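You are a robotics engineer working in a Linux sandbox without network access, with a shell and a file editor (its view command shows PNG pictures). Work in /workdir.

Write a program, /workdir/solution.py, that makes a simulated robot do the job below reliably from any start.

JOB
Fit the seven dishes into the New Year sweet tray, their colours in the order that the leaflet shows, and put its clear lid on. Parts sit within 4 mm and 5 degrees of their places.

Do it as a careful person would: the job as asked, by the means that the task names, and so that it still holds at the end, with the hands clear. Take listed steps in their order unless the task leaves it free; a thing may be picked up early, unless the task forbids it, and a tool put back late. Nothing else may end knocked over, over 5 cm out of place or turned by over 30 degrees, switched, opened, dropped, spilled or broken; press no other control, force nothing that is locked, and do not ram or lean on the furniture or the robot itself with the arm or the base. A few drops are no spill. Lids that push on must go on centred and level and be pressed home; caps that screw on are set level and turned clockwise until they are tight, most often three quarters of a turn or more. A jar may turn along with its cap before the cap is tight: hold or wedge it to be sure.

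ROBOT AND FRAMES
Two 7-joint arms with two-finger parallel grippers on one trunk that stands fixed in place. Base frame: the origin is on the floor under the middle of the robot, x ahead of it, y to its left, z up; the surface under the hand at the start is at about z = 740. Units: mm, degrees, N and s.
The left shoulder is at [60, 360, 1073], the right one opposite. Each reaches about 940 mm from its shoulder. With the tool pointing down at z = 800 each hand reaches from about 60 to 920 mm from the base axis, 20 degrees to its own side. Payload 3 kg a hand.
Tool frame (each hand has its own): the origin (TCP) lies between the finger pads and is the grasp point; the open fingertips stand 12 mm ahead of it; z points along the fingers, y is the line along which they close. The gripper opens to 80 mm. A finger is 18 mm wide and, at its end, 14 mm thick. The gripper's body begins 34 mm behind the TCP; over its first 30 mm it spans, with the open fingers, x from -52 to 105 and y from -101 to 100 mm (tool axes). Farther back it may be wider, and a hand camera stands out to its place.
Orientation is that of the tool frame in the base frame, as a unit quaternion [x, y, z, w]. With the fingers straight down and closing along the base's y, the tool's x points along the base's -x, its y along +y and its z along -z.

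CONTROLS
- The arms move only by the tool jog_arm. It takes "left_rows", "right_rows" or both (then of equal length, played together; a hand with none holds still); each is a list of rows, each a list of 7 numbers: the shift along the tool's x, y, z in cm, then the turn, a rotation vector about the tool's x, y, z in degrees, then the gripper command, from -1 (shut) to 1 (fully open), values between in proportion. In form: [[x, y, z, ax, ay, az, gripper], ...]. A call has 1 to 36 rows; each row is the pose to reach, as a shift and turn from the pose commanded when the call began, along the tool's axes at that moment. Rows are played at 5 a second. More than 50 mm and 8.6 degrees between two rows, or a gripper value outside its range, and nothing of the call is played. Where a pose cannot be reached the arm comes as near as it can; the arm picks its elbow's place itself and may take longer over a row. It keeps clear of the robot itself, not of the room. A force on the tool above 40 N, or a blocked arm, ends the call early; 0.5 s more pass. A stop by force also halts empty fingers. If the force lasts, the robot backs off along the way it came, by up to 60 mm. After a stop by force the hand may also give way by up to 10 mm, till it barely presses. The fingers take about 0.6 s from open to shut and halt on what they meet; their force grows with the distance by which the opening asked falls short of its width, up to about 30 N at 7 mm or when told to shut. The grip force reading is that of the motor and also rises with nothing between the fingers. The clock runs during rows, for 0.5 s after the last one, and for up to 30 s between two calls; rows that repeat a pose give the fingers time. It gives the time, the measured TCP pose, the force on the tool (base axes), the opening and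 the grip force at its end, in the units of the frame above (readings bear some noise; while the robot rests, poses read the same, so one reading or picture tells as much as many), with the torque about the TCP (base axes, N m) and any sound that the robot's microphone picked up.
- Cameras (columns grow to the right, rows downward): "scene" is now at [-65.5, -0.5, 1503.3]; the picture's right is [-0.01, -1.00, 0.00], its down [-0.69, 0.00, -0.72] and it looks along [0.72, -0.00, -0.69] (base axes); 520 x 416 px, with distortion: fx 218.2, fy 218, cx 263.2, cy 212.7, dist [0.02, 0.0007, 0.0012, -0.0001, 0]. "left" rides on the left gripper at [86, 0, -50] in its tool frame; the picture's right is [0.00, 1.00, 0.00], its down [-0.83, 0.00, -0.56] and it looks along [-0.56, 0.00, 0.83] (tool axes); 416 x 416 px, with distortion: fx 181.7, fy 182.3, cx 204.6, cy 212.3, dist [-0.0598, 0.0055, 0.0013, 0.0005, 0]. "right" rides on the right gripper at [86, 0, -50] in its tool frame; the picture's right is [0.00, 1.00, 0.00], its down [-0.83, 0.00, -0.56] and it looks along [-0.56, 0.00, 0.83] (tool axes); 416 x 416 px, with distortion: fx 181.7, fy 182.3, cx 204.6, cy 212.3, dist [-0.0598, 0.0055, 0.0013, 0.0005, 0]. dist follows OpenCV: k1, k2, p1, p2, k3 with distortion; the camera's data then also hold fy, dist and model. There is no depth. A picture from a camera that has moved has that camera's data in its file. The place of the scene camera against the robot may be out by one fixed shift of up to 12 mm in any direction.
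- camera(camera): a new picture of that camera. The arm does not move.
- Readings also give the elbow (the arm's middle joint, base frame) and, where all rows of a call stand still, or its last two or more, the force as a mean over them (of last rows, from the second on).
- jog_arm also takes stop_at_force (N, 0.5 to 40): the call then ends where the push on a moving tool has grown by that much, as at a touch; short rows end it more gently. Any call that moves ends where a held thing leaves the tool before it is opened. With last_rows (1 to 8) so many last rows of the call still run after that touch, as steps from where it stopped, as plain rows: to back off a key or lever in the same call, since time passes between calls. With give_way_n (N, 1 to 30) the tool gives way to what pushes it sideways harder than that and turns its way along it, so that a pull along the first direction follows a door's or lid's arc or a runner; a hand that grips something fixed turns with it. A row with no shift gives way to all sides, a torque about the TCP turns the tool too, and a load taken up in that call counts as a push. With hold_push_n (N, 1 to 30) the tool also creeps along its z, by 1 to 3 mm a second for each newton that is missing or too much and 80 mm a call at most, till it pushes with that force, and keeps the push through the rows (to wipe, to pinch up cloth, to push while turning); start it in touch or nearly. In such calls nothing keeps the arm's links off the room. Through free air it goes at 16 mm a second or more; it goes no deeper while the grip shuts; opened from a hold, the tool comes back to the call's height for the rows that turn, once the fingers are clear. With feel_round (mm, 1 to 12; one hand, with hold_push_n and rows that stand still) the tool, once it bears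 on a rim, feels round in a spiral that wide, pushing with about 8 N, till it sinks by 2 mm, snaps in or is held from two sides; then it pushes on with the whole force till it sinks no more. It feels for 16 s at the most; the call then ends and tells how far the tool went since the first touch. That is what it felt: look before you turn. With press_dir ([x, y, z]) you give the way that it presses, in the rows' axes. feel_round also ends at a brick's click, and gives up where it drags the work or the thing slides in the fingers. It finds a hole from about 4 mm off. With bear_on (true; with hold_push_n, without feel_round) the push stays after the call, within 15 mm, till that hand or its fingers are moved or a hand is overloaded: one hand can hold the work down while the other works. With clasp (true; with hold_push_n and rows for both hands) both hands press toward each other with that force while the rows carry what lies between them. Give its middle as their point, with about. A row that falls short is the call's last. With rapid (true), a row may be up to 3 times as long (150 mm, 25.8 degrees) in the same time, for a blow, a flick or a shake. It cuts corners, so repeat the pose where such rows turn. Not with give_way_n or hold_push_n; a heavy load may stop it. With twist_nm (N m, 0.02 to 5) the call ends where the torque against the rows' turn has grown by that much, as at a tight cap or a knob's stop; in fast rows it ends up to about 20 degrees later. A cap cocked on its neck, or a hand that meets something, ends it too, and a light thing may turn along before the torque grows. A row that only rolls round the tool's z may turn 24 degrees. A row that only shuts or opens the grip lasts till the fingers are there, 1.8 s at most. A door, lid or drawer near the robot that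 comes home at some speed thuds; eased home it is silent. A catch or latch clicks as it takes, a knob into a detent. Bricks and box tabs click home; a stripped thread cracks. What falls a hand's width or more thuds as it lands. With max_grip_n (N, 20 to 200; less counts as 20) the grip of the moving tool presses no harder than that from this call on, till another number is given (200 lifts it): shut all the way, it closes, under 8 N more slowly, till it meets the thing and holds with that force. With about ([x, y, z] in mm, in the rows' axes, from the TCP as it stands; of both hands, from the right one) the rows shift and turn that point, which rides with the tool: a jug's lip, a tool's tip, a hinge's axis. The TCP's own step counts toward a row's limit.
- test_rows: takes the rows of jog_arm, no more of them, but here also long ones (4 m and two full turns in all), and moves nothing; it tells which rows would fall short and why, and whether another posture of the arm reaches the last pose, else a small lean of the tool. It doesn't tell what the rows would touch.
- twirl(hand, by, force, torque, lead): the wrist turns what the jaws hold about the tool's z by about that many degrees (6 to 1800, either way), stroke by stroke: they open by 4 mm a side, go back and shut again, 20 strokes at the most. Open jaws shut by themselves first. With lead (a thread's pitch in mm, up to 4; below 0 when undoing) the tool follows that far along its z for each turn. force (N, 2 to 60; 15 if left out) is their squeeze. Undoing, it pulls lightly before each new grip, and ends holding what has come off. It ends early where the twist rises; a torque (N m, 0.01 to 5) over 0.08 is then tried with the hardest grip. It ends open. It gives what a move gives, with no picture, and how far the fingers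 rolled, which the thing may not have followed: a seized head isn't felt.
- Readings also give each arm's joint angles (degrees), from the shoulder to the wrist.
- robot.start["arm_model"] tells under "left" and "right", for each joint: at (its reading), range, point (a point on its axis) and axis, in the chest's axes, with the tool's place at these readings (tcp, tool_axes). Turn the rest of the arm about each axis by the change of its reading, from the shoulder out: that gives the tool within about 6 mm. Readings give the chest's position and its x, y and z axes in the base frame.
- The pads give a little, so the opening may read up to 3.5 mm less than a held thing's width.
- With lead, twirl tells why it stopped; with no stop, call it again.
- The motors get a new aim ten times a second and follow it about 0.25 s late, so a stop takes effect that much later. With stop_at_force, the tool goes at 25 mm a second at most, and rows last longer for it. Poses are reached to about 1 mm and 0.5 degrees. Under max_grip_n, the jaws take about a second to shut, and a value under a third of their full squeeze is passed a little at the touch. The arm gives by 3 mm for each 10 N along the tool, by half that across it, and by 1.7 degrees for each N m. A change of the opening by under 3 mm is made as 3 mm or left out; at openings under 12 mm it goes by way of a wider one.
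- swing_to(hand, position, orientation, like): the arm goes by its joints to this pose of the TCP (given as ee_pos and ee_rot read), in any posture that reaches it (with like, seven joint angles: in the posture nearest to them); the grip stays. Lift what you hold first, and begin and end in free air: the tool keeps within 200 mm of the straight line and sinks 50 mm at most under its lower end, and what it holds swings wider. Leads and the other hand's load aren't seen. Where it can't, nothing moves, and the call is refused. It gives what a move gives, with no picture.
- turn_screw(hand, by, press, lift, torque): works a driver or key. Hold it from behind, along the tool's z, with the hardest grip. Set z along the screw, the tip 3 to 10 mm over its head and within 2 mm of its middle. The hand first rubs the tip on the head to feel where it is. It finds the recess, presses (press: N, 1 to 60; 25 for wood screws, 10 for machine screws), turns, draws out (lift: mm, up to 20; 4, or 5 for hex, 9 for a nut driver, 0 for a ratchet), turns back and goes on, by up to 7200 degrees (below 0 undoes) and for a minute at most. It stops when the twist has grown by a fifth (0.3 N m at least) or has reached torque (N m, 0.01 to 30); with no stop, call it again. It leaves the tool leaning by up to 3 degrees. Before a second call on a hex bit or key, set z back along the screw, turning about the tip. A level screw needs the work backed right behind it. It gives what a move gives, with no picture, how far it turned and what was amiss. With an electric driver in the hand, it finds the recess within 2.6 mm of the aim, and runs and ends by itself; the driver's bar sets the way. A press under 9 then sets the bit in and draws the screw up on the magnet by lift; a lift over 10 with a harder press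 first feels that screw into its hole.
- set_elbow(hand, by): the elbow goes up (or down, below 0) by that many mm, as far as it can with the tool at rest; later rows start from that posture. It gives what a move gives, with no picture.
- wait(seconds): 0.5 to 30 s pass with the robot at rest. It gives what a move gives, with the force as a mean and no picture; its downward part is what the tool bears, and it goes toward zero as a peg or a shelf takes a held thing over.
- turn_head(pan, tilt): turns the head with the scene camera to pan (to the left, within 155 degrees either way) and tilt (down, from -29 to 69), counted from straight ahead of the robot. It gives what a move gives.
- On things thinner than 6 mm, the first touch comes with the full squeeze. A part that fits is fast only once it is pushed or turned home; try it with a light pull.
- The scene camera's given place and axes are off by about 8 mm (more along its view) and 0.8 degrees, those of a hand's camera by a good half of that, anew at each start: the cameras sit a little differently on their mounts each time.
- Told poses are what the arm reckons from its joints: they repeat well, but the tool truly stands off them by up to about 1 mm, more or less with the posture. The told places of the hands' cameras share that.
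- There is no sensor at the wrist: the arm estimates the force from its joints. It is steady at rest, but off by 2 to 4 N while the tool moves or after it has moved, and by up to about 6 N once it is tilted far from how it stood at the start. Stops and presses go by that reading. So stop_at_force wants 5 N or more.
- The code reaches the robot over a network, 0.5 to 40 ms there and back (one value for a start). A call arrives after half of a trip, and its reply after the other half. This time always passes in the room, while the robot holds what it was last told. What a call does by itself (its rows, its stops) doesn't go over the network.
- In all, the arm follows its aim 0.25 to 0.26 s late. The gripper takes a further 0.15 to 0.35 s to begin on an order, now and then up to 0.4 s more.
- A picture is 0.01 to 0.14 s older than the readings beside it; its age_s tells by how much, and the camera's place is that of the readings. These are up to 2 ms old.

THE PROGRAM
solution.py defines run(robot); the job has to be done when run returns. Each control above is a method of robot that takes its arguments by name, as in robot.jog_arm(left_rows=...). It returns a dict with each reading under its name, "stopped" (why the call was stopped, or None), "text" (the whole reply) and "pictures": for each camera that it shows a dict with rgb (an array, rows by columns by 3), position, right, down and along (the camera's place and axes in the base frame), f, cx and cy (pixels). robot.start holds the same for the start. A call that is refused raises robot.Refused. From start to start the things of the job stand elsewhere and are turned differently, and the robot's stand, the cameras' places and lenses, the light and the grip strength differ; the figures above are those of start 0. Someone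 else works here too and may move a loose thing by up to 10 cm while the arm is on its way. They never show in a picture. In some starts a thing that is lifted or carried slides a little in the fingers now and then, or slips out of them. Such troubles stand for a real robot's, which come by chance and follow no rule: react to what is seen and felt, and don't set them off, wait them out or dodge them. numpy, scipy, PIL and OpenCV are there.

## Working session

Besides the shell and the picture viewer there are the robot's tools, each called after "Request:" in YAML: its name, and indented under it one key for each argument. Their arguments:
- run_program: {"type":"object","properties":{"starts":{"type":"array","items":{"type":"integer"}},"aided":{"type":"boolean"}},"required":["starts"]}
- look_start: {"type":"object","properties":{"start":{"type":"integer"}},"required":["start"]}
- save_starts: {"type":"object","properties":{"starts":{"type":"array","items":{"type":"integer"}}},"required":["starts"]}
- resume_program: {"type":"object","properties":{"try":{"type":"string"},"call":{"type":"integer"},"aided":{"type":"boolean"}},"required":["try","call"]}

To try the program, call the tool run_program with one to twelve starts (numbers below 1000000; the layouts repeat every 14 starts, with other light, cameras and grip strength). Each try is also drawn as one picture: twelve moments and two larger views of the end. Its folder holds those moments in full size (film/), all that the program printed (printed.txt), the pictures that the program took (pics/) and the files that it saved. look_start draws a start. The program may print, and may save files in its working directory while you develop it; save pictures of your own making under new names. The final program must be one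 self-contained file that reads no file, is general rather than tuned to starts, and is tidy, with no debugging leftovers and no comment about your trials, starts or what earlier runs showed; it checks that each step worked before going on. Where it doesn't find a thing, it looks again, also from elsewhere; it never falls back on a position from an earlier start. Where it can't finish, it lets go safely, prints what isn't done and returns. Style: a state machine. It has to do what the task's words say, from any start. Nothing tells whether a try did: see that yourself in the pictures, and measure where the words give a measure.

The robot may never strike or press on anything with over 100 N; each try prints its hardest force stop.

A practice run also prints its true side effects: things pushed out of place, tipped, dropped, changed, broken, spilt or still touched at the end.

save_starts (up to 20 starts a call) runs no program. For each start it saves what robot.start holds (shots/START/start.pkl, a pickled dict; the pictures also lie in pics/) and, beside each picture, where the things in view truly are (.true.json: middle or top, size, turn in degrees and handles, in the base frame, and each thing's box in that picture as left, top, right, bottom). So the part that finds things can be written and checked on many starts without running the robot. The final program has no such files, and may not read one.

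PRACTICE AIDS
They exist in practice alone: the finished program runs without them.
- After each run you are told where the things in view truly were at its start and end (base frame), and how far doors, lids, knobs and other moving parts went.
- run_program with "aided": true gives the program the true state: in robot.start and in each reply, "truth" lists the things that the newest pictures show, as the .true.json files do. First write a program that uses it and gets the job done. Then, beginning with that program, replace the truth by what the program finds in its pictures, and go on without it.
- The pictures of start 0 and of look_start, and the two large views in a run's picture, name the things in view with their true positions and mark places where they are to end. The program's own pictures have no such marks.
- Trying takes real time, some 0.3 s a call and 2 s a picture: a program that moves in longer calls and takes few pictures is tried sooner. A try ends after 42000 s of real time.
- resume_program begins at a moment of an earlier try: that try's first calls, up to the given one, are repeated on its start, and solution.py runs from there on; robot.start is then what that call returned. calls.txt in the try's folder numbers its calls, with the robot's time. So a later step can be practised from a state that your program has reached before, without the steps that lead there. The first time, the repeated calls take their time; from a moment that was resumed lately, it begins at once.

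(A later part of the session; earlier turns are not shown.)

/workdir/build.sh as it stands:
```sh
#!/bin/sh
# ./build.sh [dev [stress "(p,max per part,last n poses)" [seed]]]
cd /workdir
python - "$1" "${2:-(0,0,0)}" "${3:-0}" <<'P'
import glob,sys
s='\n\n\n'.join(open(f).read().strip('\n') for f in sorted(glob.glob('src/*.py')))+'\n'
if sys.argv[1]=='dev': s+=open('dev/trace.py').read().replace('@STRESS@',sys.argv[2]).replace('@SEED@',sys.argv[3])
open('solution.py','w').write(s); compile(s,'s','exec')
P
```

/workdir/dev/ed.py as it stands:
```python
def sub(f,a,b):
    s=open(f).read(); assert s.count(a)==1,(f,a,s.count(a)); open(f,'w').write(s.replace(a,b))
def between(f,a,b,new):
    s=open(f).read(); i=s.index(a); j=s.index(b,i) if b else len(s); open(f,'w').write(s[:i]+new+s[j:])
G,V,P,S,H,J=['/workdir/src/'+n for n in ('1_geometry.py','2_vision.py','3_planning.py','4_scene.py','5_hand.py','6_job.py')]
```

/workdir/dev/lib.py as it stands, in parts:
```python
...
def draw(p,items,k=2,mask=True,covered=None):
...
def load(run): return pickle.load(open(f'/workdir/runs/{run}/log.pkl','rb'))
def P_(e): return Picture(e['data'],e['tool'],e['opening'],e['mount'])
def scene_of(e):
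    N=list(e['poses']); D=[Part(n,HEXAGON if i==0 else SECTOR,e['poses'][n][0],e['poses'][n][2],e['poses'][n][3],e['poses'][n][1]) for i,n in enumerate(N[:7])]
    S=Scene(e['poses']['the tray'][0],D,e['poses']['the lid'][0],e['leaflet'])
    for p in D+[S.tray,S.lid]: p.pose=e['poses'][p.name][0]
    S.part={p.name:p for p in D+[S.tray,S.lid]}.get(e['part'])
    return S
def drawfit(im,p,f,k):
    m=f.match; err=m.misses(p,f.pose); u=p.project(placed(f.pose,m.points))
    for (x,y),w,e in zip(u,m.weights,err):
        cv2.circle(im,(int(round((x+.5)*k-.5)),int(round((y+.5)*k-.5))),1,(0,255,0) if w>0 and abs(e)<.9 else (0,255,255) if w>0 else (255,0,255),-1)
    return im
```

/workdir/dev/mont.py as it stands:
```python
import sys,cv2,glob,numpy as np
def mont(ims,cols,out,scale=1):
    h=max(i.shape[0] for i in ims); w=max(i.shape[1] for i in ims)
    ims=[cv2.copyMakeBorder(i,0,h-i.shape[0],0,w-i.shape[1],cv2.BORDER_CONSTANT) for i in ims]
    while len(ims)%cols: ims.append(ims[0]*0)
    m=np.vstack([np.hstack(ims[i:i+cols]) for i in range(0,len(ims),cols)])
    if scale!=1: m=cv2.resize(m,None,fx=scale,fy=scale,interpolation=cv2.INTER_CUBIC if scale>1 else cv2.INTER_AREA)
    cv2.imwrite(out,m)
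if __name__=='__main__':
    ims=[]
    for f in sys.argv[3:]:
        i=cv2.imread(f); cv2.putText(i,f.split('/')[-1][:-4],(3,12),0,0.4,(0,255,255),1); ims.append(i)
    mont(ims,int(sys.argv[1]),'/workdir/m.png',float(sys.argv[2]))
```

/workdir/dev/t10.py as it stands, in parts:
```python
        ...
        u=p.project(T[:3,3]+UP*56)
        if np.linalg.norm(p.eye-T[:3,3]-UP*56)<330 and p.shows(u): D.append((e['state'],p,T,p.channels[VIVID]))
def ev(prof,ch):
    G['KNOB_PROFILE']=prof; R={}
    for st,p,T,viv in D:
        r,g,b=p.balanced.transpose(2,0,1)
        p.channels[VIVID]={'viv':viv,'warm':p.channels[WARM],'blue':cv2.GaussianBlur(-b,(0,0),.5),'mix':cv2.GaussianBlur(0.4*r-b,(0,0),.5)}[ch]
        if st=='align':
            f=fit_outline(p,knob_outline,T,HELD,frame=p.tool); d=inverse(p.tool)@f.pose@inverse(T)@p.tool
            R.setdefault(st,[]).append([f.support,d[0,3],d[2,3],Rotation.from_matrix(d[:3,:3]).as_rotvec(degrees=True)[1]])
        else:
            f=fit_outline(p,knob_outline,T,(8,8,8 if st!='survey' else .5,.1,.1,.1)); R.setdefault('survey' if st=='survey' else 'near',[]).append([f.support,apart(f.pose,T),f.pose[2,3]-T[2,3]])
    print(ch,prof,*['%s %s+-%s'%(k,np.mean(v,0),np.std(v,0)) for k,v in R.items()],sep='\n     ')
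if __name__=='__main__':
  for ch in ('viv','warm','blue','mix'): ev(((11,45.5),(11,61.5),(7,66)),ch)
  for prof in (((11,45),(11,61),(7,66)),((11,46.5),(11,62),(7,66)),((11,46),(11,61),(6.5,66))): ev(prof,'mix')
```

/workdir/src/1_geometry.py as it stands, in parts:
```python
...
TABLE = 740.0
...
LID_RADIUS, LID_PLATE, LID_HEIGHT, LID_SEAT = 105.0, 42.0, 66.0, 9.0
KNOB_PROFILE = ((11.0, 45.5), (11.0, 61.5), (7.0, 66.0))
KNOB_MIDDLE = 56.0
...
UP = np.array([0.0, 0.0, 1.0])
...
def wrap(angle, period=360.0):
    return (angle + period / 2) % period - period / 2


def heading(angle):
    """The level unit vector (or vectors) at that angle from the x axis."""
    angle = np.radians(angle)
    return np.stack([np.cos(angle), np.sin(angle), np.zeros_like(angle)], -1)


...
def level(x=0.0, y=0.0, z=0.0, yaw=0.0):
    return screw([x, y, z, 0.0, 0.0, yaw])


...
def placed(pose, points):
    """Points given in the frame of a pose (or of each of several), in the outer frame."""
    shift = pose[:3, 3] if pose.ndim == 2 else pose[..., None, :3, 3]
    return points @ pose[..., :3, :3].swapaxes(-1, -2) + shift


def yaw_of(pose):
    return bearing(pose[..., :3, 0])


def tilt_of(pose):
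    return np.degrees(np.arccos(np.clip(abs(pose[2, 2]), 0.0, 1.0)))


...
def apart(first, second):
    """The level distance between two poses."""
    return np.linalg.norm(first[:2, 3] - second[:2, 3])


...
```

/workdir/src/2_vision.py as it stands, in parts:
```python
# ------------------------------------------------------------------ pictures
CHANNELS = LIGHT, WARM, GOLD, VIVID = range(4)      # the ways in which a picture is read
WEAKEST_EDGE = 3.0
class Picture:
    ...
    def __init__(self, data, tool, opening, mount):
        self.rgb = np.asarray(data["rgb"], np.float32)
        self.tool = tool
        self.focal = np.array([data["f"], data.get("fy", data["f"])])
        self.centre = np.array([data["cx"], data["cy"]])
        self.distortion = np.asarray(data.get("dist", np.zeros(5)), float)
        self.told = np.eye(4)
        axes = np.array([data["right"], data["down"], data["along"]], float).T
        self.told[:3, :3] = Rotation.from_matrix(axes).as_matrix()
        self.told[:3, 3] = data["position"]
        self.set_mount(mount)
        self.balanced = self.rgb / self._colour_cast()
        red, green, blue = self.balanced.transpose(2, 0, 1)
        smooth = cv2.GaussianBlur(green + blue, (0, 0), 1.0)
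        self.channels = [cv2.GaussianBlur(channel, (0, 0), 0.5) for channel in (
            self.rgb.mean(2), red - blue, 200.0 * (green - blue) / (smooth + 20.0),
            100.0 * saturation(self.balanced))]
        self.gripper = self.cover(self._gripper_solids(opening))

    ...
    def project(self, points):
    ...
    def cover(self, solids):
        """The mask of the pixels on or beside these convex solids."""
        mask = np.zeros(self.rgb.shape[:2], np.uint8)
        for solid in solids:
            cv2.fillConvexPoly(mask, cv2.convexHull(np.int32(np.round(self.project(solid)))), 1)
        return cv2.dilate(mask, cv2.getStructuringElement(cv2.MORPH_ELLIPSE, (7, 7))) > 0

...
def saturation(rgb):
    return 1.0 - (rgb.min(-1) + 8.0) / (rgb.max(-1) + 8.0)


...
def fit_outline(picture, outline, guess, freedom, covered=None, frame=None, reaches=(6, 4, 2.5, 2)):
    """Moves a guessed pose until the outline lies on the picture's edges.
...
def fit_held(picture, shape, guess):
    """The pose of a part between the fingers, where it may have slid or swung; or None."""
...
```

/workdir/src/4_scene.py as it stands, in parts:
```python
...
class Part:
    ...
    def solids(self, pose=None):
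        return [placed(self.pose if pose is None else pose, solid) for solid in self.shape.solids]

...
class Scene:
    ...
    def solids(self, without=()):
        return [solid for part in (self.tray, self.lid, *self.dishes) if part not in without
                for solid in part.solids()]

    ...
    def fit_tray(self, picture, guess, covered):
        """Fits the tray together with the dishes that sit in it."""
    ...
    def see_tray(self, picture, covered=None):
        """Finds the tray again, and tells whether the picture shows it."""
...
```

```bash
cd /workdir/dev && python - <<'E'
from ed import *
sub(V,"LIGHT, WARM, GOLD, VIVID = range(4)      #","LIGHT, WARM, GOLD = range(3)     #")
sub(V,",\n            100.0 * saturation(self.balanced))]",")]")
s=open(V).read(); open(V,'w').write(s.replace('VIVID','WARM'))
sub(G,"((11.0, 45.5), (11.0, 61.5), (7.0, 66.0))","((10.8, 46.0), (10.8, 61.3), (6.7, 66.0))")
E
../build.sh dev
```

```text
(no output)
```

Request:
run_program:
  starts: [14,15,16,17,18,20,21,23]
  aided: true

```text
start 14: the program ran to its end; ended at 443 s after 216 calls; force stops 0; side effects: none; picture: runs/019_start14/film.png
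truly, at the start (base frame, mm): lacquer sweet tray middle [785.0, -29.0, 751.0], turned -92.0 degrees; melon seed dish middle [666.0, 147.0, 756.0], turned -104.0 degrees; candied ginger dish middle [898.0, 265.0, 756.0], turned 88.0 degrees; sweet potato dish middle [593.0, -174.0, 756.0], turned -159.0 degrees; candied kumquat dish middle [808.0, 147.0, 756.0], turned -89.0 degrees; winter melon dish middle [784.0, 315.0, 756.0], turned 117.0 degrees; candied coconut dish middle [605.0, -40.0, 756.0], turned 22.0 degrees; tamarind dish middle [604.0, -345.0, 756.0], turned -65.0 degrees; clear tray lid middle [820.0, -380.0, 773.0], turned -110.0 degrees
truly, at the end (base frame, mm): lacquer sweet tray middle [755.0, -37.0, 751.0], turned -71.0 degrees; melon seed dish middle [777.0, -97.0, 765.0], turned -70.0 degrees; candied ginger dish middle [818.0, -48.0, 765.0], turned -11.0 degrees; sweet potato dish middle [798.0, 11.0, 765.0], turned 48.0 degrees; candied kumquat dish middle [733.0, 24.0, 765.0], turned 110.0 degrees; winter melon dish middle [692.0, -24.0, 765.0], turned 169.0 degrees; candied coconut dish middle [714.0, -86.0, 765.0], turned -131.0 degrees; tamarind dish middle [755.0, -36.0, 765.0], turned -71.0 degrees; clear tray lid middle [754.0, -35.0, 782.0], turned -91.0 degrees
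The seven dishes sit in the tray in the leaflet's order, and the lid is on.
RESULT OK worst [2.2 1. ] {'drop': 1, 'forced': 0, 'retry': 0, 'search': 0, 'aside': 0, 'nogrip': 0} cpu 51

start 15: the program ran to its end; ended at 462 s after 236 calls; force stops 0; side effects: none; picture: runs/019_start15/film.png
truly, at the start (base frame, mm): lacquer sweet tray middle [781.0, -36.0, 751.0], turned -93.0 degrees; melon seed dish middle [719.0, 140.0, 756.0], turned -72.0 degrees; candied ginger dish middle [914.0, 280.0, 756.0], turned 66.0 degrees; sweet potato dish middle [651.0, -225.0, 756.0], turned -162.0 degrees; candied kumquat dish middle [845.0, 169.0, 756.0], turned -125.0 degrees; winter melon dish middle [704.0, 261.0, 756.0], turned 102.0 degrees; candied coconut dish middle [596.0, 36.0, 756.0], turned 20.0 degrees; tamarind dish middle [590.0, -334.0, 756.0], turned -78.0 degrees; clear tray lid middle [826.0, -325.0, 773.0], turned -90.0 degrees
truly, at the end (base frame, mm): lacquer sweet tray middle [739.0, -35.0, 751.0], turned -112.0 degrees; melon seed dish middle [716.0, -94.0, 765.0], turned -112.0 degrees; candied ginger dish middle [780.0, -85.0, 765.0], turned -52.0 degrees; sweet potato dish middle [803.0, -27.0, 765.0], turned 8.0 degrees; candied kumquat dish middle [765.0, 24.0, 765.0], turned 68.0 degrees; winter melon dish middle [701.0, 16.0, 765.0], turned 128.0 degrees; candied coconut dish middle [677.0, -43.0, 765.0], turned -173.0 degrees; tamarind dish middle [740.0, -35.0, 765.0], turned -52.0 degrees; clear tray lid middle [739.0, -33.0, 782.0], turned -82.0 degrees
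The seven dishes sit in the tray in the leaflet's order, and the lid is on.
RESULT OK worst [2.1 1. ] {'drop': 0, 'forced': 0, 'retry': 2, 'search': 0, 'aside': 0, 'nogrip': 0} cpu 48

start 16: the program ran to its end; ended at 387 s after 192 calls; force stops 0; side effects: none; picture: runs/019_start16/film.png
truly, at the start (base frame, mm): lacquer sweet tray middle [812.0, -75.0, 751.0], turned -80.0 degrees; melon seed dish middle [718.0, 113.0, 756.0], turned -102.0 degrees; candied ginger dish middle [855.0, 261.0, 756.0], turned 99.0 degrees; sweet potato dish middle [600.0, -211.0, 756.0], turned -163.0 degrees; candied kumquat dish middle [841.0, 104.0, 756.0], turned -86.0 degrees; winter melon dish middle [727.0, 240.0, 756.0], turned 74.0 degrees; candied coconut dish middle [624.0, -15.0, 756.0], turned -25.0 degrees; tamarind dish middle [616.0, -333.0, 756.0], turned -48.0 degrees; clear tray lid middle [830.0, -360.0, 773.0], turned -93.0 degrees
truly, at the end (base frame, mm): lacquer sweet tray middle [770.0, -67.0, 751.0], turned -65.0 degrees; melon seed dish middle [798.0, -125.0, 765.0], turned -65.0 degrees; candied ginger dish middle [835.0, -71.0, 765.0], turned -4.0 degrees; sweet potato dish middle [808.0, -14.0, 765.0], turned 55.0 degrees; candied kumquat dish middle [841.0, 104.0, 756.0], turned -86.0 degrees; winter melon dish middle [727.0, 240.0, 756.0], turned 74.0 degrees; candied coconut dish middle [624.0, -15.0, 756.0], turned -25.0 degrees; tamarind dish middle [771.0, -66.0, 765.0], turned -65.0 degrees; clear tray lid middle [830.0, -360.0, 773.0], turned -93.0 degrees
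Stopped: too many tries with the left dish
Not in place: the left dish, the near left dish, the near right dish, the lid.
RESULT FAILED worst [302.1 159. ] {'drop': 0, 'forced': 0, 'retry': 0, 'search': 0, 'aside': 0, 'nogrip': 0} cpu 50

start 17: the program ran to its end; ended at 527 s after 290 calls; force stops 0; side effects: none; picture: runs/019_start17/film.png
truly, at the start (base frame, mm): lacquer sweet tray middle [799.0, -49.0, 751.0], turned -85.0 degrees; melon seed dish middle [706.0, 146.0, 756.0], turned -81.0 degrees; candied ginger dish middle [855.0, 266.0, 756.0], turned 81.0 degrees; sweet potato dish middle [617.0, -219.0, 756.0], turned 176.0 degrees; candied kumquat dish middle [821.0, 137.0, 756.0], turned -99.0 degrees; winter melon dish middle [733.0, 287.0, 756.0], turned 91.0 degrees; candied coconut dish middle [596.0, 13.0, 756.0], turned 4.0 degrees; tamarind dish middle [626.0, -344.0, 756.0], turned -68.0 degrees; clear tray lid middle [876.0, -361.0, 773.0], turned -54.0 degrees
truly, at the end (base frame, mm): lacquer sweet tray middle [757.0, -50.0, 751.0], turned -65.0 degrees; melon seed dish middle [785.0, -107.0, 765.0], turned -64.0 degrees; candied ginger dish middle [821.0, -54.0, 765.0], turned -4.0 degrees; sweet potato dish middle [794.0, 3.0, 765.0], turned 55.0 degrees; candied kumquat dish middle [729.0, 9.0, 765.0], turned 115.0 degrees; winter melon dish middle [693.0, -45.0, 765.0], turned 176.0 degrees; candied coconut dish middle [720.0, -102.0, 765.0], turned -125.0 degrees; tamarind dish middle [757.0, -50.0, 765.0], turned -65.0 degrees; clear tray lid middle [876.0, -361.0, 773.0], turned -54.0 degrees
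Stopped: too many tries with the lid
Not in place: the lid.
RESULT FAILED worst [333.   1.] {'drop': 0, 'forced': 0, 'retry': 1, 'search': 16, 'aside': 0, 'nogrip': 1} cpu 58

start 18: the program ran to its end; ended at 487 s after 239 calls; force stops 0; side effects: none; picture: runs/019_start18/film.png
truly, at the start (base frame, mm): lacquer sweet tray middle [805.0, -41.0, 751.0], turned -94.0 degrees; melon seed dish middle [673.0, 139.0, 756.0], turned -97.0 degrees; candied ginger dish middle [847.0, 276.0, 756.0], turned 97.0 degrees; sweet potato dish middle [629.0, -118.0, 756.0], turned -154.0 degrees; candied kumquat dish middle [791.0, 150.0, 756.0], turned -104.0 degrees; winter melon dish middle [697.0, 299.0, 756.0], turned 117.0 degrees; candied coconut dish middle [617.0, 33.0, 756.0], turned -24.0 degrees; tamarind dish middle [607.0, -330.0, 756.0], turned -113.0 degrees; clear tray lid middle [820.0, -377.0, 773.0], turned -95.0 degrees
truly, at the end (base frame, mm): lacquer sweet tray middle [763.0, -52.0, 751.0], turned -113.0 degrees; melon seed dish middle [739.0, -112.0, 765.0], turned -113.0 degrees; candied ginger dish middle [802.0, -103.0, 765.0], turned -52.0 degrees; sweet potato dish middle [826.0, -43.0, 765.0], turned 8.0 degrees; candied kumquat dish middle [787.0, 7.0, 765.0], turned 67.0 degrees; winter melon dish middle [725.0, -2.0, 765.0], turned 127.0 degrees; candied coconut dish middle [699.0, -62.0, 765.0], turned -173.0 degrees; tamarind dish middle [763.0, -52.0, 765.0], turned -113.0 degrees; clear tray lid middle [763.0, -51.0, 782.0], turned -87.0 degrees
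The seven dishes sit in the tray in the leaflet's order, and the lid is on.
RESULT OK worst [2.3 1. ] {'drop': 1, 'forced': 0, 'retry': 1, 'search': 0, 'aside': 1, 'nogrip': 0} cpu 49

start 20: the program ran to its end; ended at 494 s after 248 calls; force stops 0; side effects: none; picture: runs/019_start20/film.png
truly, at the start (base frame, mm): lacquer sweet tray middle [794.0, -33.0, 751.0], turned -95.0 degrees; melon seed dish middle [651.0, 169.0, 756.0], turned -90.0 degrees; candied ginger dish middle [868.0, 284.0, 756.0], turned 72.0 degrees; sweet potato dish middle [614.0, -163.0, 756.0], turned 179.0 degrees; candied kumquat dish middle [818.0, 148.0, 756.0], turned -100.0 degrees; winter melon dish middle [673.0, 264.0, 756.0], turned 101.0 degrees; candied coconut dish middle [623.0, 77.0, 756.0], turned -2.0 degrees; tamarind dish middle [628.0, -401.0, 756.0], turned -68.0 degrees; clear tray lid middle [820.0, -331.0, 773.0], turned -96.0 degrees
truly, at the end (base frame, mm): lacquer sweet tray middle [754.0, -43.0, 751.0], turned -115.0 degrees; melon seed dish middle [727.0, -102.0, 765.0], turned -115.0 degrees; candied ginger dish middle [792.0, -95.0, 765.0], turned -55.0 degrees; sweet potato dish middle [818.0, -36.0, 765.0], turned 5.0 degrees; candied kumquat dish middle [781.0, 14.0, 765.0], turned 66.0 degrees; winter melon dish middle [718.0, 8.0, 765.0], turned 127.0 degrees; candied coconut dish middle [691.0, -49.0, 765.0], turned -176.0 degrees; tamarind dish middle [754.0, -43.0, 765.0], turned -54.0 degrees; clear tray lid middle [752.0, -43.0, 782.0], turned -88.0 degrees
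The seven dishes sit in the tray in the leaflet's order, and the lid is on.
RESULT OK worst [2. 2.] {'drop': 2, 'forced': 0, 'retry': 1, 'search': 0, 'aside': 0, 'nogrip': 0} cpu 47

start 21: the program ran to its end; ended at 431 s after 211 calls; force stops 0; side effects: none; picture: runs/019_start21/film.png
truly, at the start (base frame, mm): lacquer sweet tray middle [812.0, -84.0, 751.0], turned -92.0 degrees; melon seed dish middle [620.0, 142.0, 756.0], turned -88.0 degrees; candied ginger dish middle [924.0, 252.0, 756.0], turned 70.0 degrees; sweet potato dish middle [598.0, -198.0, 756.0], turned -174.0 degrees; candied kumquat dish middle [734.0, 133.0, 756.0], turned -77.0 degrees; winter melon dish middle [786.0, 278.0, 756.0], turned 75.0 degrees; candied coconut dish middle [609.0, -56.0, 756.0], turned -6.0 degrees; tamarind dish middle [622.0, -318.0, 756.0], turned -65.0 degrees; clear tray lid middle [808.0, -358.0, 773.0], turned -79.0 degrees
truly, at the end (base frame, mm): lacquer sweet tray middle [771.0, -83.0, 751.0], turned -110.0 degrees; melon seed dish middle [749.0, -143.0, 765.0], turned -110.0 degrees; candied ginger dish middle [813.0, -132.0, 765.0], turned -50.0 degrees; sweet potato dish middle [834.0, -71.0, 765.0], turned 10.0 degrees; candied kumquat dish middle [794.0, -23.0, 765.0], turned 71.0 degrees; winter melon dish middle [730.0, -34.0, 765.0], turned 130.0 degrees; candied coconut dish middle [708.0, -94.0, 765.0], turned -171.0 degrees; tamarind dish middle [772.0, -83.0, 765.0], turned -50.0 degrees; clear tray lid middle [772.0, -82.0, 782.0], turned -69.0 degrees
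The seven dishes sit in the tray in the leaflet's order, and the lid is on.
RESULT OK worst [1.4 1. ] {'drop': 0, 'forced': 0, 'retry': 1, 'search': 0, 'aside': 0, 'nogrip': 0} cpu 43

start 23: the program ran to its end; ended at 542 s after 275 calls; force stops 0; side effects: none; picture: runs/019_start23/film.png
truly, at the start (base frame, mm): lacquer sweet tray middle [814.0, -71.0, 751.0], turned -82.0 degrees; melon seed dish middle [643.0, 151.0, 756.0], turned -87.0 degrees; candied ginger dish middle [842.0, 289.0, 756.0], turned 87.0 degrees; sweet potato dish middle [636.0, -133.0, 756.0], turned -167.0 degrees; candied kumquat dish middle [847.0, 195.0, 756.0], turned -115.0 degrees; winter melon dish middle [692.0, 294.0, 756.0], turned 128.0 degrees; candied coconut dish middle [606.0, 13.0, 756.0], turned 4.0 degrees; tamarind dish middle [612.0, -354.0, 756.0], turned -62.0 degrees; clear tray lid middle [833.0, -378.0, 773.0], turned -87.0 degrees
truly, at the end (base frame, mm): lacquer sweet tray middle [773.0, -73.0, 751.0], turned -63.0 degrees; melon seed dish middle [804.0, -130.0, 765.0], turned -62.0 degrees; candied ginger dish middle [838.0, -74.0, 765.0], turned -3.0 degrees; sweet potato dish middle [809.0, -19.0, 765.0], turned 57.0 degrees; candied kumquat dish middle [743.0, -17.0, 765.0], turned 117.0 degrees; winter melon dish middle [710.0, -69.0, 765.0], turned 178.0 degrees; candied coconut dish middle [738.0, -126.0, 765.0], turned -123.0 degrees; tamarind dish middle [774.0, -73.0, 765.0], turned -63.0 degrees; clear tray lid middle [773.0, -71.0, 782.0], turned -90.0 degrees
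The seven dishes sit in the tray in the leaflet's order, and the lid is on.
RESULT OK worst [2.6 1. ] {'drop': 0, 'forced': 0, 'retry': 7, 'search': 0, 'aside': 1, 'nogrip': 1} cpu 52
```

```bash
cd /workdir
echo "--16"; grep -n "the left dish" -A4 runs/019_start16/trace.txt | sed -n 6,16p | cut -c1-220; echo "--17"; grep "the lid" -A12 runs/019_start17/trace.txt | sed -n 14,34p | cut -c1-220
```

```text
--16
--
50:#158 choose>approach the left dish left final tilt 10 m12/13 roll -108/100 cost 2.0 goal (744.2 -9.3 749.0 y115.3 t0.0) 
51-     #160 jog 9 [809.7, 99.5, 855.4] F [-0.2, 0.6, 0.0] w 20.5  left hand out of reach, approached as far as the arm can: row 7 (row 7: joint 1 at its end (1 is at the shoulder); short by 12.0 mm and 4.0 degrees)
52-     #161 jog 3 [810.5, 97.9, 855.0] F [1.7, 0.8, -0.1] w 20.5  left hand out of reach, approached as far as the arm can: row 1 (row 1: joint 1 at its end (1 is at the shoulder); short by 14.0 mm and 5.0 degrees)
53-#161 approach>choose (840.7 104.3 740.0 y-86.1 t0.0) TRUE [841.0, 104.0] y-86.0 t0 z740.0 
54:#161 choose>approach the left dish left final tilt 10 m12/13 roll -108/100 cost 2.0 goal (744.2 -9.3 749.0 y115.3 t0.0) 
55-     #162 jog 3 [810.2, 97.4, 854.2] F [1.0, -0.3, 0.8] w 20.5  left hand out of reach, approached as far as the arm can: row 1 (row 1: joint 1 at its end (1 is at the shoulder); short by 14.0 mm and 5.0 degrees)
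56-     #163 jog 3 [810.5, 97.6, 854.7] F [1.4, -0.4, 0.7] w 20.5  left hand out of reach, approached as far as the arm can: row 1 (row 1: joint 1 at its end (1 is at the shoulder); short by 14.0 mm and 5.0 degrees)
57-#163 approach>choose (840.7 104.3 740.0 y-86.1 t0.0) TRUE [841.0, 104.0] y-86.0 t0 z740.0 
58:#163 choose>approach the left dish left final tilt 10 m12/13 roll -108/100 cost 2.0 goal (744.2 -9.3 749.0 y115.3 t0.0) 
59-     #164 jog 3 [811.6, 97.5, 854.8] F [1.4, -0.3, 0.9] w 20.5  left hand out of reach, approached as far as the arm can: row 1 (row 1: joint 1 at its end (1 is at the shoulder); short by 14.0 mm and 5.0 degrees)
--17
--
#206 choose>approach the lid right final tilt 20 m44/74 roll 95/66 cost 0.2 goal (757.4 -50.1 749.0 y-5.0 t0.0) 
#208 approach>search (875.2 -362.2 740.0 y0.0 t0.0) TRUE [876.0, -361.0] y-54.0 t0 z740.0 
#211 search>choose (876.5 -361.7 739.9 y0.0 t0.0) TRUE [876.0, -361.0] y-54.0 t0 z740.0 
#211 choose>approach the lid right final tilt 20 m43/74 roll 95/66 cost 0.2 goal (757.4 -50.1 749.0 y-5.0 t0.0) 
#213 approach>search (876.5 -361.7 739.9 y0.0 t0.0) TRUE [876.0, -361.0] y-54.0 t0 z740.0 
#216 search>choose (876.7 -361.3 739.9 y0.0 t0.0) TRUE [876.0, -361.0] y-54.0 t0 z740.0 
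#216 choose>approach the lid right final tilt 20 m43/74 roll 95/66 cost 0.2 goal (757.4 -50.1 749.0 y-5.0 t0.0) 
#218 approach>search (876.7 -361.3 739.9 y0.0 t0.0) TRUE [876.0, -361.0] y-54.0 t0 z740.0 
#221 search>choose (876.4 -361.3 739.8 y0.0 t0.0) TRUE [876.0, -361.0] y-54.0 t0 z740.0 
#221 choose>approach the lid right final tilt 20 m43/74 roll 95/66 cost 0.2 goal (757.4 -50.1 749.0 y-5.0 t0.0) 
#223 approach>search (876.4 -361.3 739.8 y0.0 t0.0) TRUE [876.0, -361.0] y-54.0 t0 z740.0 
#226 search>choose (876.3 -362.1 739.8 y0.0 t0.0) TRUE [876.0, -361.0] y-54.0 t0 z740.0 
#226 choose>approach the lid right final tilt 20 m43/74 roll 95/66 cost 0.2 goal (757.4 -50.1 749.0 y-5.0 t0.0) 
#228 approach>search (876.3 -362.1 739.8 y0.0 t0.0) TRUE [876.0, -361.0] y-54.0 t0 z740.0 
#231 search>choose (876.8 -361.5 739.7 y0.0 t0.0) TRUE [876.0, -361.0] y-54.0 t0 z740.0 
#231 choose>approach the lid right final tilt 20 m43/74 roll 95/66 cost 0.2 goal (757.4 -50.1 749.0 y-5.0 t0.0) 
#233 approach>search (876.8 -361.5 739.7 y0.0 t0.0) TRUE [876.0, -361.0] y-54.0 t0 z740.0 
#236 search>choose (877.0 -360.9 739.6 y0.0 t0.0) TRUE [876.0, -361.0] y-54.0 t0 z740.0 
#236 choose>approach the lid right final tilt 20 m49/87 roll 110/81 cost 0.2 goal (757.4 -50.1 749.0 y-5.0 t0.0) 
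#238 approach>search (877.0 -360.9 739.6 y0.0 t0.0) TRUE [876.0, -361.0] y-54.0 t0 z740.0 
```

```bash
cd /workdir && for s in 23 18; do echo "-- $s"; grep -B4 -A1 "lower>carry\|put_aside>\|grip>let_go" runs/019_start$s/trace.txt | cut -c1-250 | sed 's/the force on the tool changed.*//'; done
```

```text
-- 23
#99 approach>grip (674.9 99.8 740.0 y-60.2 t0.0) TRUE [675.0, 100.0] y-60.0 t0 z740.0 
     held: slip [-1.   0.9  1.3] [-0.4 -0.8 -1.1] sup 0.78
#105 align>lower (837.2 -77.9 789.4 y-1.8 t1.5) TRUE [837.0, -77.0] y-3.0 t0 z790.0 tray(774.1 -72.5 740.0 y-62.0 t0.0) TRUE [773.0, -73.0] y-63.0 t0 z740.0 rel(-0.8 -3.1 40.4 y0.1 t1.5) 
     #108 jog 21 [820.3, -51.1, 792.9] F [0.3, -0.5, -0.2] w 2.2 stopped in row 18 (right hand): 
#109 lower>carry (837.5 -75.0 754.2 y-1.9 t0.1) 
     held: slip [-0.5  0.1  1.1] [-0.7 -0.7 -0.6] sup 0.79
#111 align>lower (838.0 -74.9 789.3 y-1.6 t1.2) TRUE [838.0, -73.0] y-3.0 t1 z790.0 tray(774.2 -72.6 740.0 y-61.8 t0.0) TRUE [773.0, -73.0] y-63.0 t0 z740.0 rel(-0.2 -0.3 40.3 y0.2 t1.2) 
     #114 jog 21 [820.7, -50.9, 793.6] F [-0.8, 1.7, -0.8] w 2.2 stopped in row 16 (right hand): 
#115 lower>carry (838.1 -74.8 753.7 y-2.0 t0.3) 
     held: slip [ 0.4 -0.3 -0.6] [0.4 1.  0.4] sup 0.79
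--
#121 lower>let_go (837.9 -74.6 747.7 y-1.7 t0.3) 
#125 check>choose (838.1 -73.6 749.5 y-3.0 t1.0) TRUE [838.0, -74.0] y-2.0 t0 z749.0 tray(774.4 -72.4 740.0 y-63.3 t0.0) TRUE [773.0, -73.0] y-63.0 t0 z740.0 rel(-0.3 2.4 0.5 y0.3 t1.0) SEATED 
#125 choose>approach the far left dish right final tilt 30 m198/14 roll -145/72 cost 1.7 goal (809.5 -18.9 749.0 y56.7 t0.0) 
#128 approach>grip (635.6 -132.7 740.0 y-166.8 t0.0) TRUE [636.0, -133.0] y-167.0 t0 z740.0 
#131 grip>let_go w0.0 
#135 check>choose (614.2 -77.5 740.0 y-170.3 t0.0) TRUE [614.0, -79.0] y-170.0 t0 z740.0 tray(772.3 -72.5 740.0 y-62.1 t0.0) TRUE [773.0, -73.0] y-63.0 t0 z740.0 rel(-152.3 131.3 -9.0 y131.8 t0.0) 
--
#145 align>carry (805.1 -19.2 792.1 y56.5 t0.8) TRUE [806.0, -19.0] y57.0 t1 z791.0 tray(774.6 -73.7 740.0 y-62.9 t0.0) TRUE [773.0, -73.0] y-63.0 t0 z740.0 rel(-1.7 4.1 43.1 y-0.6 t0.8) 
     held: slip [-0.6 -0.3  0.8] [-0.4 -0.  -0.3] sup 0.91
#147 align>lower (809.3 -20.8 788.6 y57.5 t0.4) TRUE [810.0, -21.0] y58.0 t1 z788.0 tray(774.6 -73.5 740.0 y-63.0 t0.0) TRUE [773.0, -73.0] y-63.0 t0 z740.0 rel(-0.9 -0.4 39.6 y0.5 t0.4) 
     #150 jog 21 [828.9, 1.5, 791.7] F [0.0, -0.7, -2.3] w 2.6 stopped in row 15 (left hand): 
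#151 lower>carry (809.2 -19.5 754.3 y57.0 t0.3) 
     held: slip [ 0.1  0.3 -0.5] [-0.3 -0.1 -0. ] sup 0.93
#153 align>lower (809.0 -19.8 790.8 y57.0 t0.4) TRUE [810.0, -20.0] y57.0 t0 z790.0 tray(774.6 -73.5 740.0 y-63.1 t0.0) TRUE [773.0, -73.0] y-63.0 t0 z740.0 rel(-0.3 0.4 41.8 y0.0 t0.4) 
     #156 jog 21 [830.0, 1.0, 793.7] F [1.0, 1.3, 0.0] w 2.6 stopped in row 13 (left hand): 
#157 lower>carry (810.0 -20.4 756.9 y57.2 t0.2) 
     held: slip [ 0.1 -0.2  0.2] [ 0.1  0.4 -0. ] sup 0.94
#159 align>lower (810.2 -19.8 790.0 y56.8 t0.6) TRUE [811.0, -20.0] y57.0 t1 z789.0 tray(774.6 -73.5 740.0 y-63.1 t0.0) TRUE [773.0, -73.0] y-63.0 t0 z740.0 rel(0.5 -0.6 41.0 y-0.2 t0.6) 
     #162 jog 21 [829.2, 1.4, 792.1] F [-1.9, -1.5, -2.1] w 2.6 stopped in row 16 (left hand): 
#163 lower>carry (809.6 -19.8 755.1 y57.1 t0.3) 
#164 align>put_aside (809.6 -19.8 790.1 y56.7 t0.2) TRUE [811.0, -20.0] y57.0 t1 z789.0 tray(774.6 -73.5 740.0 y-63.1 t0.0) TRUE [773.0, -73.0] y-63.0 t0 z740.0 rel(0.1 -0.1 41.1 y-0.2 t0.2) 
#164 put_aside>carry  
     held: slip [-0.1  0.1 -1.7] [1.3 0.8 0.3] sup 0.91
--
#181 align>carry (810.0 -22.1 788.9 y56.3 t4.3) TRUE [809.0, -22.0] y56.0 t4 z785.0 tray(774.6 -73.5 740.0 y-63.0 t0.0) TRUE [773.0, -73.0] y-63.0 t0 z740.0 rel(-1.7 -1.7 39.9 y-0.7 t4.3) 
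     held: slip [-0.2  0.5  0.1] [0.1 0.1 0.1] sup 0.94
#183 align>lower (808.9 -19.5 790.6 y57.1 t0.1) TRUE [809.0, -19.0] y57.0 t1 z789.0 tray(774.5 -73.5 740.0 y-63.1 t0.0) TRUE [773.0, -73.0] y-63.0 t0 z740.0 rel(0.0 0.7 41.6 y0.2 t0.1) 
     #186 jog 21 [829.9, 1.7, 790.9] F [-0.2, -0.2, -3.0] w 2.4 stopped in row 16 (left hand): 
#187 lower>carry (809.1 -19.1 753.6 y56.9 t0.2) 
     held: slip [-0.1 -0.1 -0.2] [0.3 0.1 0.1] sup 0.90
#189 align>lower (809.7 -20.0 790.8 y56.9 t0.6) TRUE [810.0, -20.0] y57.0 t0 z790.0 tray(774.5 -73.4 740.0 y-63.0 t0.0) TRUE [773.0, -73.0] y-63.0 t0 z740.0 rel(-0.1 -0.4 41.8 y-0.1 t0.6) 
     #192 jog 21 [830.3, 1.1, 792.8] F [0.5, 0.5, -1.8] w 2.4 stopped in row 14 (left hand): 
#193 lower>carry (809.3 -19.6 755.7 y57.0 t0.0) 
     held: slip [ 0.4 -0.2  0.2] [ 0.2 -0.2  0.2] sup 0.93
-- 18
#144 choose>approach the left dish left final tilt 10 m13/18 roll 52/-130 cost 1.9 goal (787.5 5.8 749.0 y67.6 t0.0) 
#146 approach>grip (791.1 149.6 740.0 y-104.1 t0.0) TRUE [791.0, 150.0] y-104.0 t0 z740.0 
     held: slip [-1.7  0.6  5.3] [1.7 4.6 0.3] sup 0.89
#153 align>put_aside (788.7 4.4 783.4 y67.5 t5.0) TRUE [788.0, 5.0] y68.0 t6 z778.0 tray(763.3 -52.4 740.0 y-112.6 t0.0) TRUE [763.0, -52.0] y-113.0 t0 z740.0 rel(-1.8 -1.5 34.4 y0.1 t5.0) 
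#153 put_aside>carry  
     held: slip [-1.  -0.5 -0.4] [ 0.   0.1 -0.3] sup 0.89
--
#180 approach>grip (695.9 298.1 740.0 y117.3 t0.0) TRUE [697.0, 299.0] y117.0 t0 z740.0 
     held: slip [ 0.4  0.  -1.2] [-0.2  0.7  0.1] sup 0.82
#186 align>lower (725.1 -1.1 791.6 y127.3 t0.3) TRUE [725.0, -1.0] y127.0 t0 z790.0 tray(762.9 -52.3 740.0 y-113.0 t0.0) TRUE [763.0, -52.0] y-113.0 t0 z740.0 rel(-0.4 -0.7 42.6 y0.3 t0.3) 
     #189 jog 21 [696.8, 11.1, 789.1] F [-0.2, 0.9, 0.6] w 2.4 stopped in row 18 (left hand): 
#190 lower>carry (724.5 -1.4 754.0 y126.9 t0.4) 
     held: slip [-0.   0.1  0.9] [-0.1 -1.8 -0.2] sup 0.82
```

```bash
cd /workdir/dev && python - <<'E'
from lib import *
ims=[]
e=[e for e in load('019_start17') if e['n']==208][0]
p=P_(e); t=e['truth']['clear tray lid']; T=level(*t['centre'][:2],740); f=fit_outline(p,knob_outline,T,(3,3,.5,.1,.1,.1)); print(f.support,f.match.share_in_view)
u=np.int32(p.project(T[:3,3]+UP*56)*10); ims.append(drawfit(draw(p,[],k=10),p,f,10)[u[1]-416:u[1]+416,u[0]-416:u[0]+416])
for n in (105,153,189):
    e=[e for e in load('019_start23') if e['n']==n][0]
    p=P_(e); S=scene_of(e); f=S.fit_tray(p,S.tray.pose,p.cover(S.part.solids())); print(f.support,f.pose[:3,3],yaw_of(f.pose))
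    ims.append(drawfit(draw(p,[],k=3),p,f,3)[300:1132,200:1032])
cv2.imwrite('../m.png',np.vstack([np.hstack(ims[:2]),np.hstack(ims[2:])]))
E
```

```text
0.625 1.0
0.8879310344827587 [774.12 -72.53 740.66] -61.98875470144885
0.892128279883382 [774.57 -73.44 741.38] -63.063275018333464
0.8971428571428571 [774.52 -73.38 741.19] -62.98772559314111
```

View /workdir/m.png

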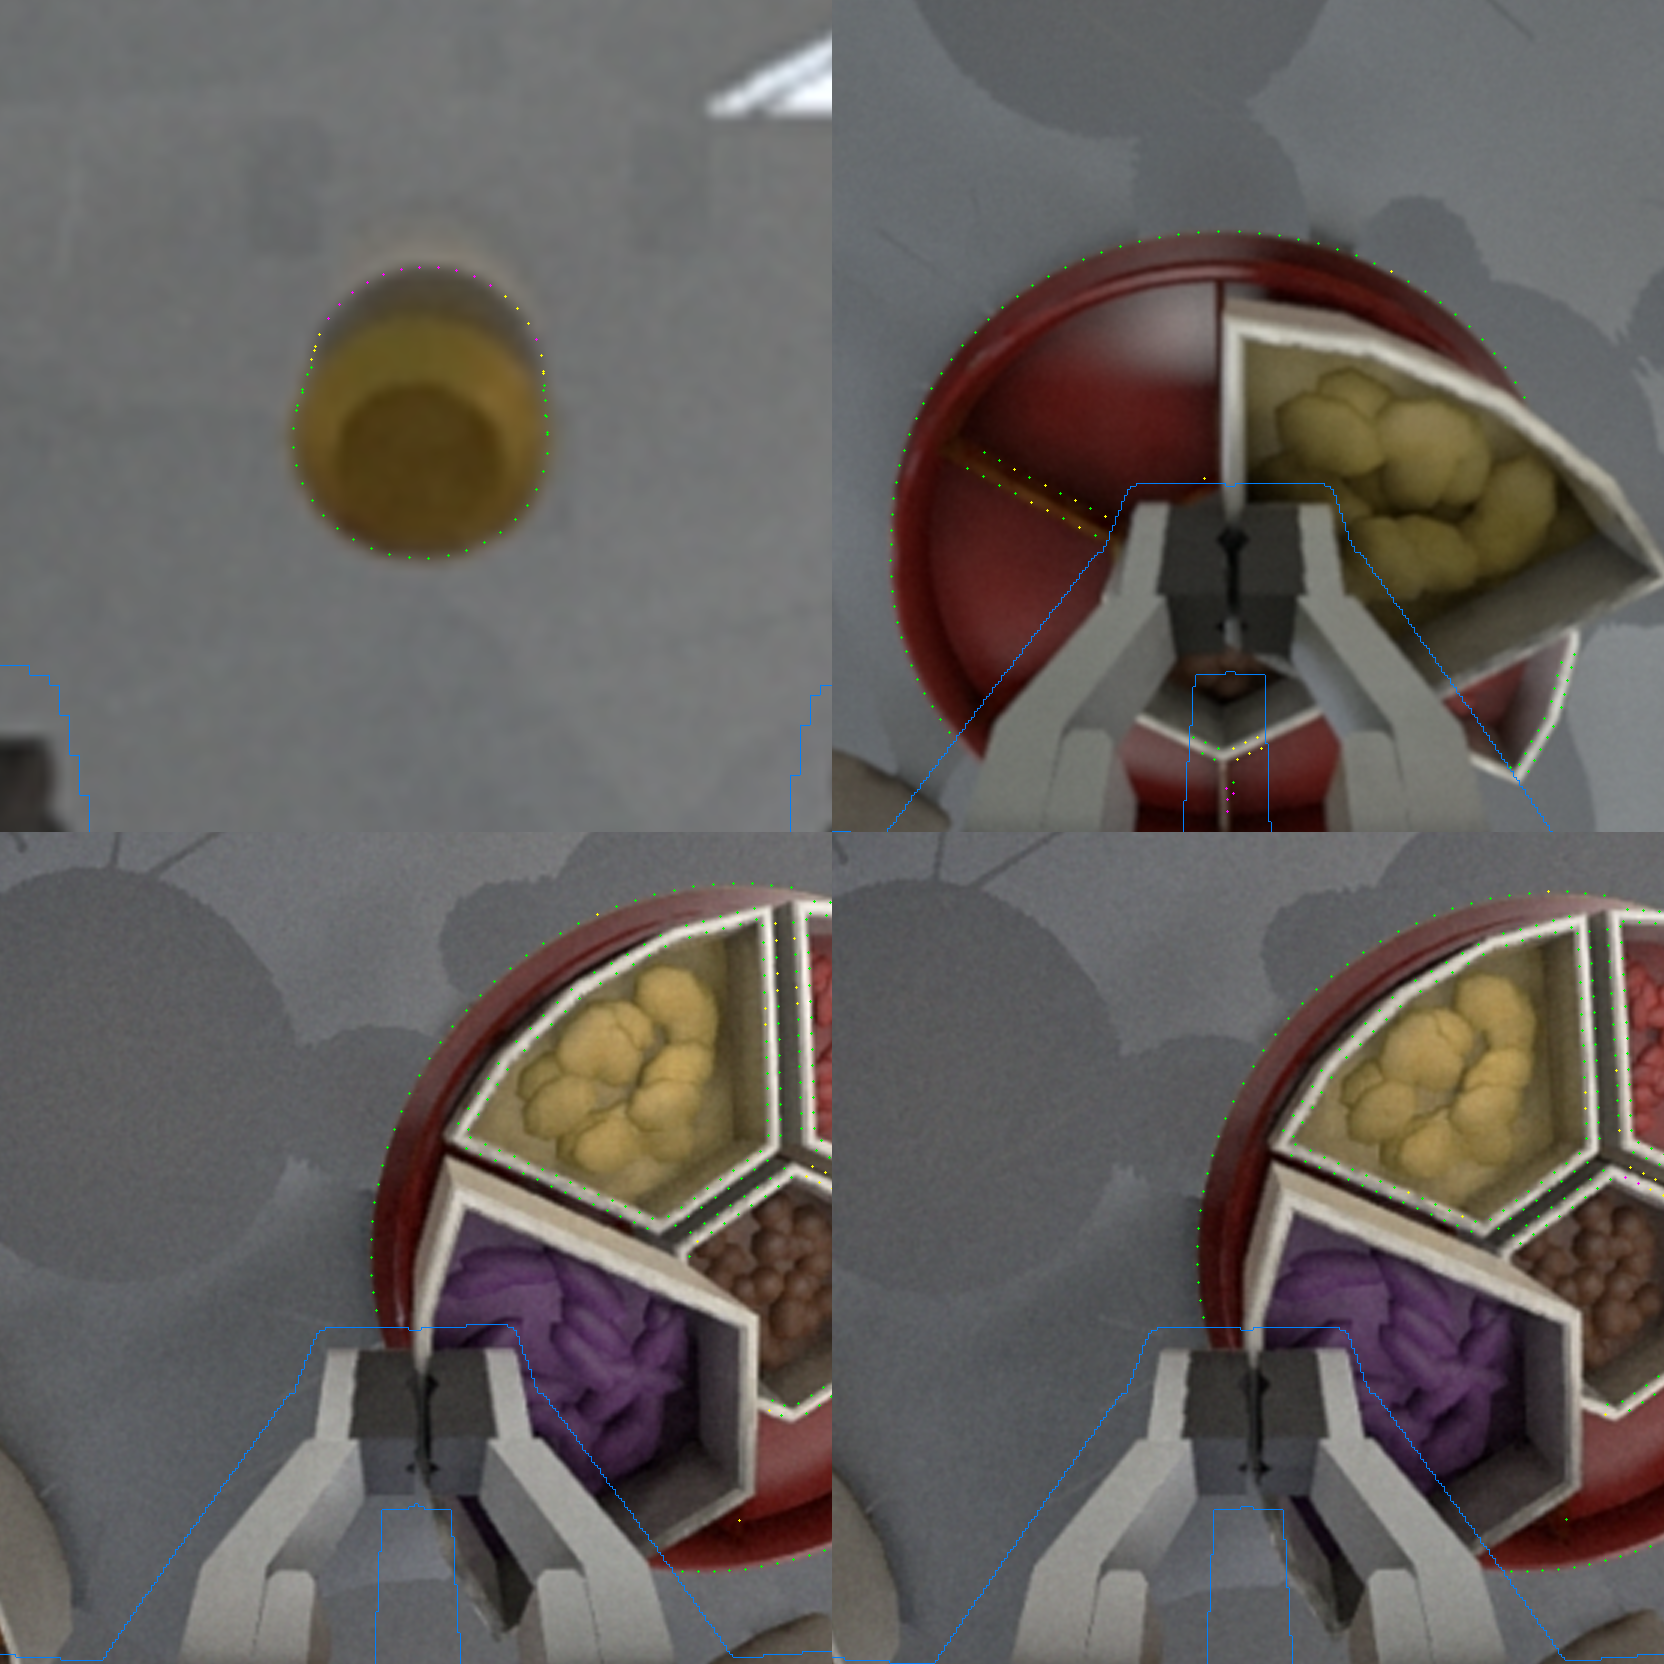

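```bash
cd /workdir/dev && python t10.py 017_start8 017_start5 019_start14 019_start15 019_start17 019_start18 019_start20 019_start21 019_start23 2>&1 | tail -1; sed -i 's/p.channels\[VIVID\]))/p.channels[WARM]))/; s/p.channels\[VIVID\]=.*/p.channels[WARM]={"warm":viv,"blue":cv2.GaussianBlur(-b,(0,0),.5),"mix":cv2.GaussianBlur(0.4*r-b,(0,0),.5),"mix2":cv2.GaussianBlur(0.25*r-b,(0,0),.5)}[ch]/; s/(.viv.,.warm.,.blue.,.mix.)/("warm","blue","mix","mix2")/; s/np.std(v,0))/np.std(v,0))+" min %.2f"%np.min(v,0)[0]/; s/ev(((11,45.5),(11,61.5),(7,66)),ch)/ev(((10.8,46),(10.8,61.3),(6.7,66)),ch)/' t10.py; python t10.py 017_start8 017_start5 019_start14 019_start15 019_start17 019_start18 019_start20 019_start21 019_start23
cat >> lib.py <<'E'
NAME={'the middle dish':'tamarind dish','the right dish':'melon seed dish','the far right dish':'candied ginger dish','the far left dish':'sweet potato dish','the left dish':'candied kumquat dish','the near left dish':'winter melon dish','the near right dish':'candied coconut dish','the tray':'lacquer sweet tray','the lid':'clear tray lid'}
def true_pose(e,name):
    t=e['truth'][NAME[name]]; return level(*t['centre'][:2],t['foot_top_z'][0],t['yaw'])
def runs(*pats): return [r.split('/')[-1] for p in pats for r in sorted(glob.glob('/workdir/runs/'+p))]
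E
cat > t11.py <<'E'
from lib import *
D=[(r,e) for r in runs(*sys.argv[1:]) for e in load(r) if e['state']=='align' and e['part']!='the lid']
def ev(tag,show=False):
    R=[]
    for r,e in D:
        S=scene_of(e); part=S.part
        if apart(part.pose,S.tray.pose@part.seat)>8: continue
        p=P_(e); prior=part.pose; held=fit_held(p,part.shape,prior); part.pose=held
        f=S.fit_tray(p,S.tray.pose,p.cover(part.solids())); S.see_tray(p,p.cover(part.solids()))
        t=e['truth'][NAME[e['part']]]; c=np.array(t['centre'])
        ed=placed(held,UP*16.5)-c; ep=placed(prior,UP*16.5)-c
        et=(S.tray.pose@part.seat)[:3,3]-(true_pose(e,'the tray')@part.seat)[:3,3]
        u=heading(yaw_of(p.tool)); v=np.cross(UP,u); B=np.array([u,v,UP])
        R.append(np.r_[B@ed,B@ep,(B@et)[:2],f.pose[2,3]-TABLE,(B@(ed-et))[:2],(B@(ep-et))[:2],tilt_of(held)-t['tilt'],wrap(yaw_of(S.tray.pose)-e['truth'][NAME['the tray']]['yaw'],60),t['tilt']])
        if show: print(r,e['n'],e['side'][0],R[-1].round(1))
    R=np.array(R); ok=R[:,-1]<=1
    print(tag,len(R),'cols: held(3) prior(3) tray(2) trayz rel(2) relprior(2) tilt yaw\n  mean',R[ok].mean(0),'\n  std ',R[ok].std(0),'\n  rel rms %.2f p95 %.2f'%(np.sqrt((R[:,9:11]**2).sum(1).mean()),np.percentile(np.hypot(*R[:,9:11].T),95)))
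if __name__=='__main__': ev('now')
E
python t11.py '017*' '019*'
```

```text
NameError: name 'VIVID' is not defined
warm
     ((10.8, 46), (10.8, 61.3), (6.7, 66))
     survey [ 0.91  1.75 -0.03]+-[0.04 0.45 0.01] min 0.85
     near [ 0.79  0.98 -2.32]+-[0.11 0.43 0.89] min 0.65
     align [ 0.82  1.72 -1.17 -0.06]+-[0.05 0.92 0.82 1.07] min 0.74
blue
     ((10.8, 46), (10.8, 61.3), (6.7, 66))
     survey [ 0.94  1.93 -0.01]+-[0.01 0.41 0.01] min 0.92
     near [ 0.93  0.61 -0.72]+-[0.09 0.51 0.85] min 0.64
     align [ 0.84  2.53 -1.8  -1.42]+-[0.05 0.42 0.37 1.21] min 0.77
mix
     ((10.8, 46), (10.8, 61.3), (6.7, 66))
     survey [ 0.95  1.93 -0.01]+-[0.01 0.41 0.01] min 0.93
     near [ 0.96  0.67 -1.11]+-[0.06 0.48 0.81] min 0.70
     align [ 0.83  2.63 -1.81 -1.44]+-[0.08 0.17 0.4  1.15] min 0.73
mix2
     ((10.8, 46), (10.8, 61.3), (6.7, 66))
     survey [ 0.94  1.93 -0.01]+-[0.02 0.41 0.01] min 0.92
     near [ 0.95  0.64 -0.91]+-[0.07 0.5  0.79] min 0.70
     align [ 0.81  2.57 -1.8  -1.44]+-[0.1  0.18 0.37 1.18] min 0.63
mix
     ((11, 45), (11, 61), (7, 66))
     survey [ 0.94  1.81 -0.02]+-[0.01 0.59 0.01] min 0.93
     near [ 0.96  1.5  -3.19]+-[0.05 0.41 0.83] min 0.81
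     align [ 0.86  1.25 -1.02 -3.8 ]+-[0.05 0.29 0.4  0.92] min 0.81
mix
     ((11, 46.5), (11, 62), (7, 66))
     survey [ 0.95  2.06 -0.02]+-[0.01 0.48 0.01] min 0.94
     near [ 0.96  1.23 -3.64]+-[0.06 0.38 0.91] min 0.70
     align [ 0.77  1.63 -0.95  0.55]+-[0.09 0.35 0.51 0.99] min 0.67
mix
     ((11, 46), (11, 61), (6.5, 66))
     survey [ 0.96  1.89 -0.02]+-[0.01 0.46 0.01] min 0.94
     near [ 0.96  1.11 -2.48]+-[0.06 0.35 0.89] min 0.72
     align [ 0.8   2.35 -1.81 -1.19]+-[0.04 0.29 0.47 1.08] min 0.73
now 91 cols: held(3) prior(3) tray(2) trayz rel(2) relprior(2) tilt yaw
  mean [ 0.05 -0.33  0.49 -0.04 -0.1   0.17  0.84 -0.09  0.87 -0.8  -0.23 -0.88 -0.01  0.57  0.41  0.31] 
  std  [0.79 0.68 0.8  0.75 0.52 0.65 0.93 0.81 0.86 0.99 0.9  1.04 0.88 0.7  0.48 0.46] 
  rel rms 1.57 p95 2.71
```

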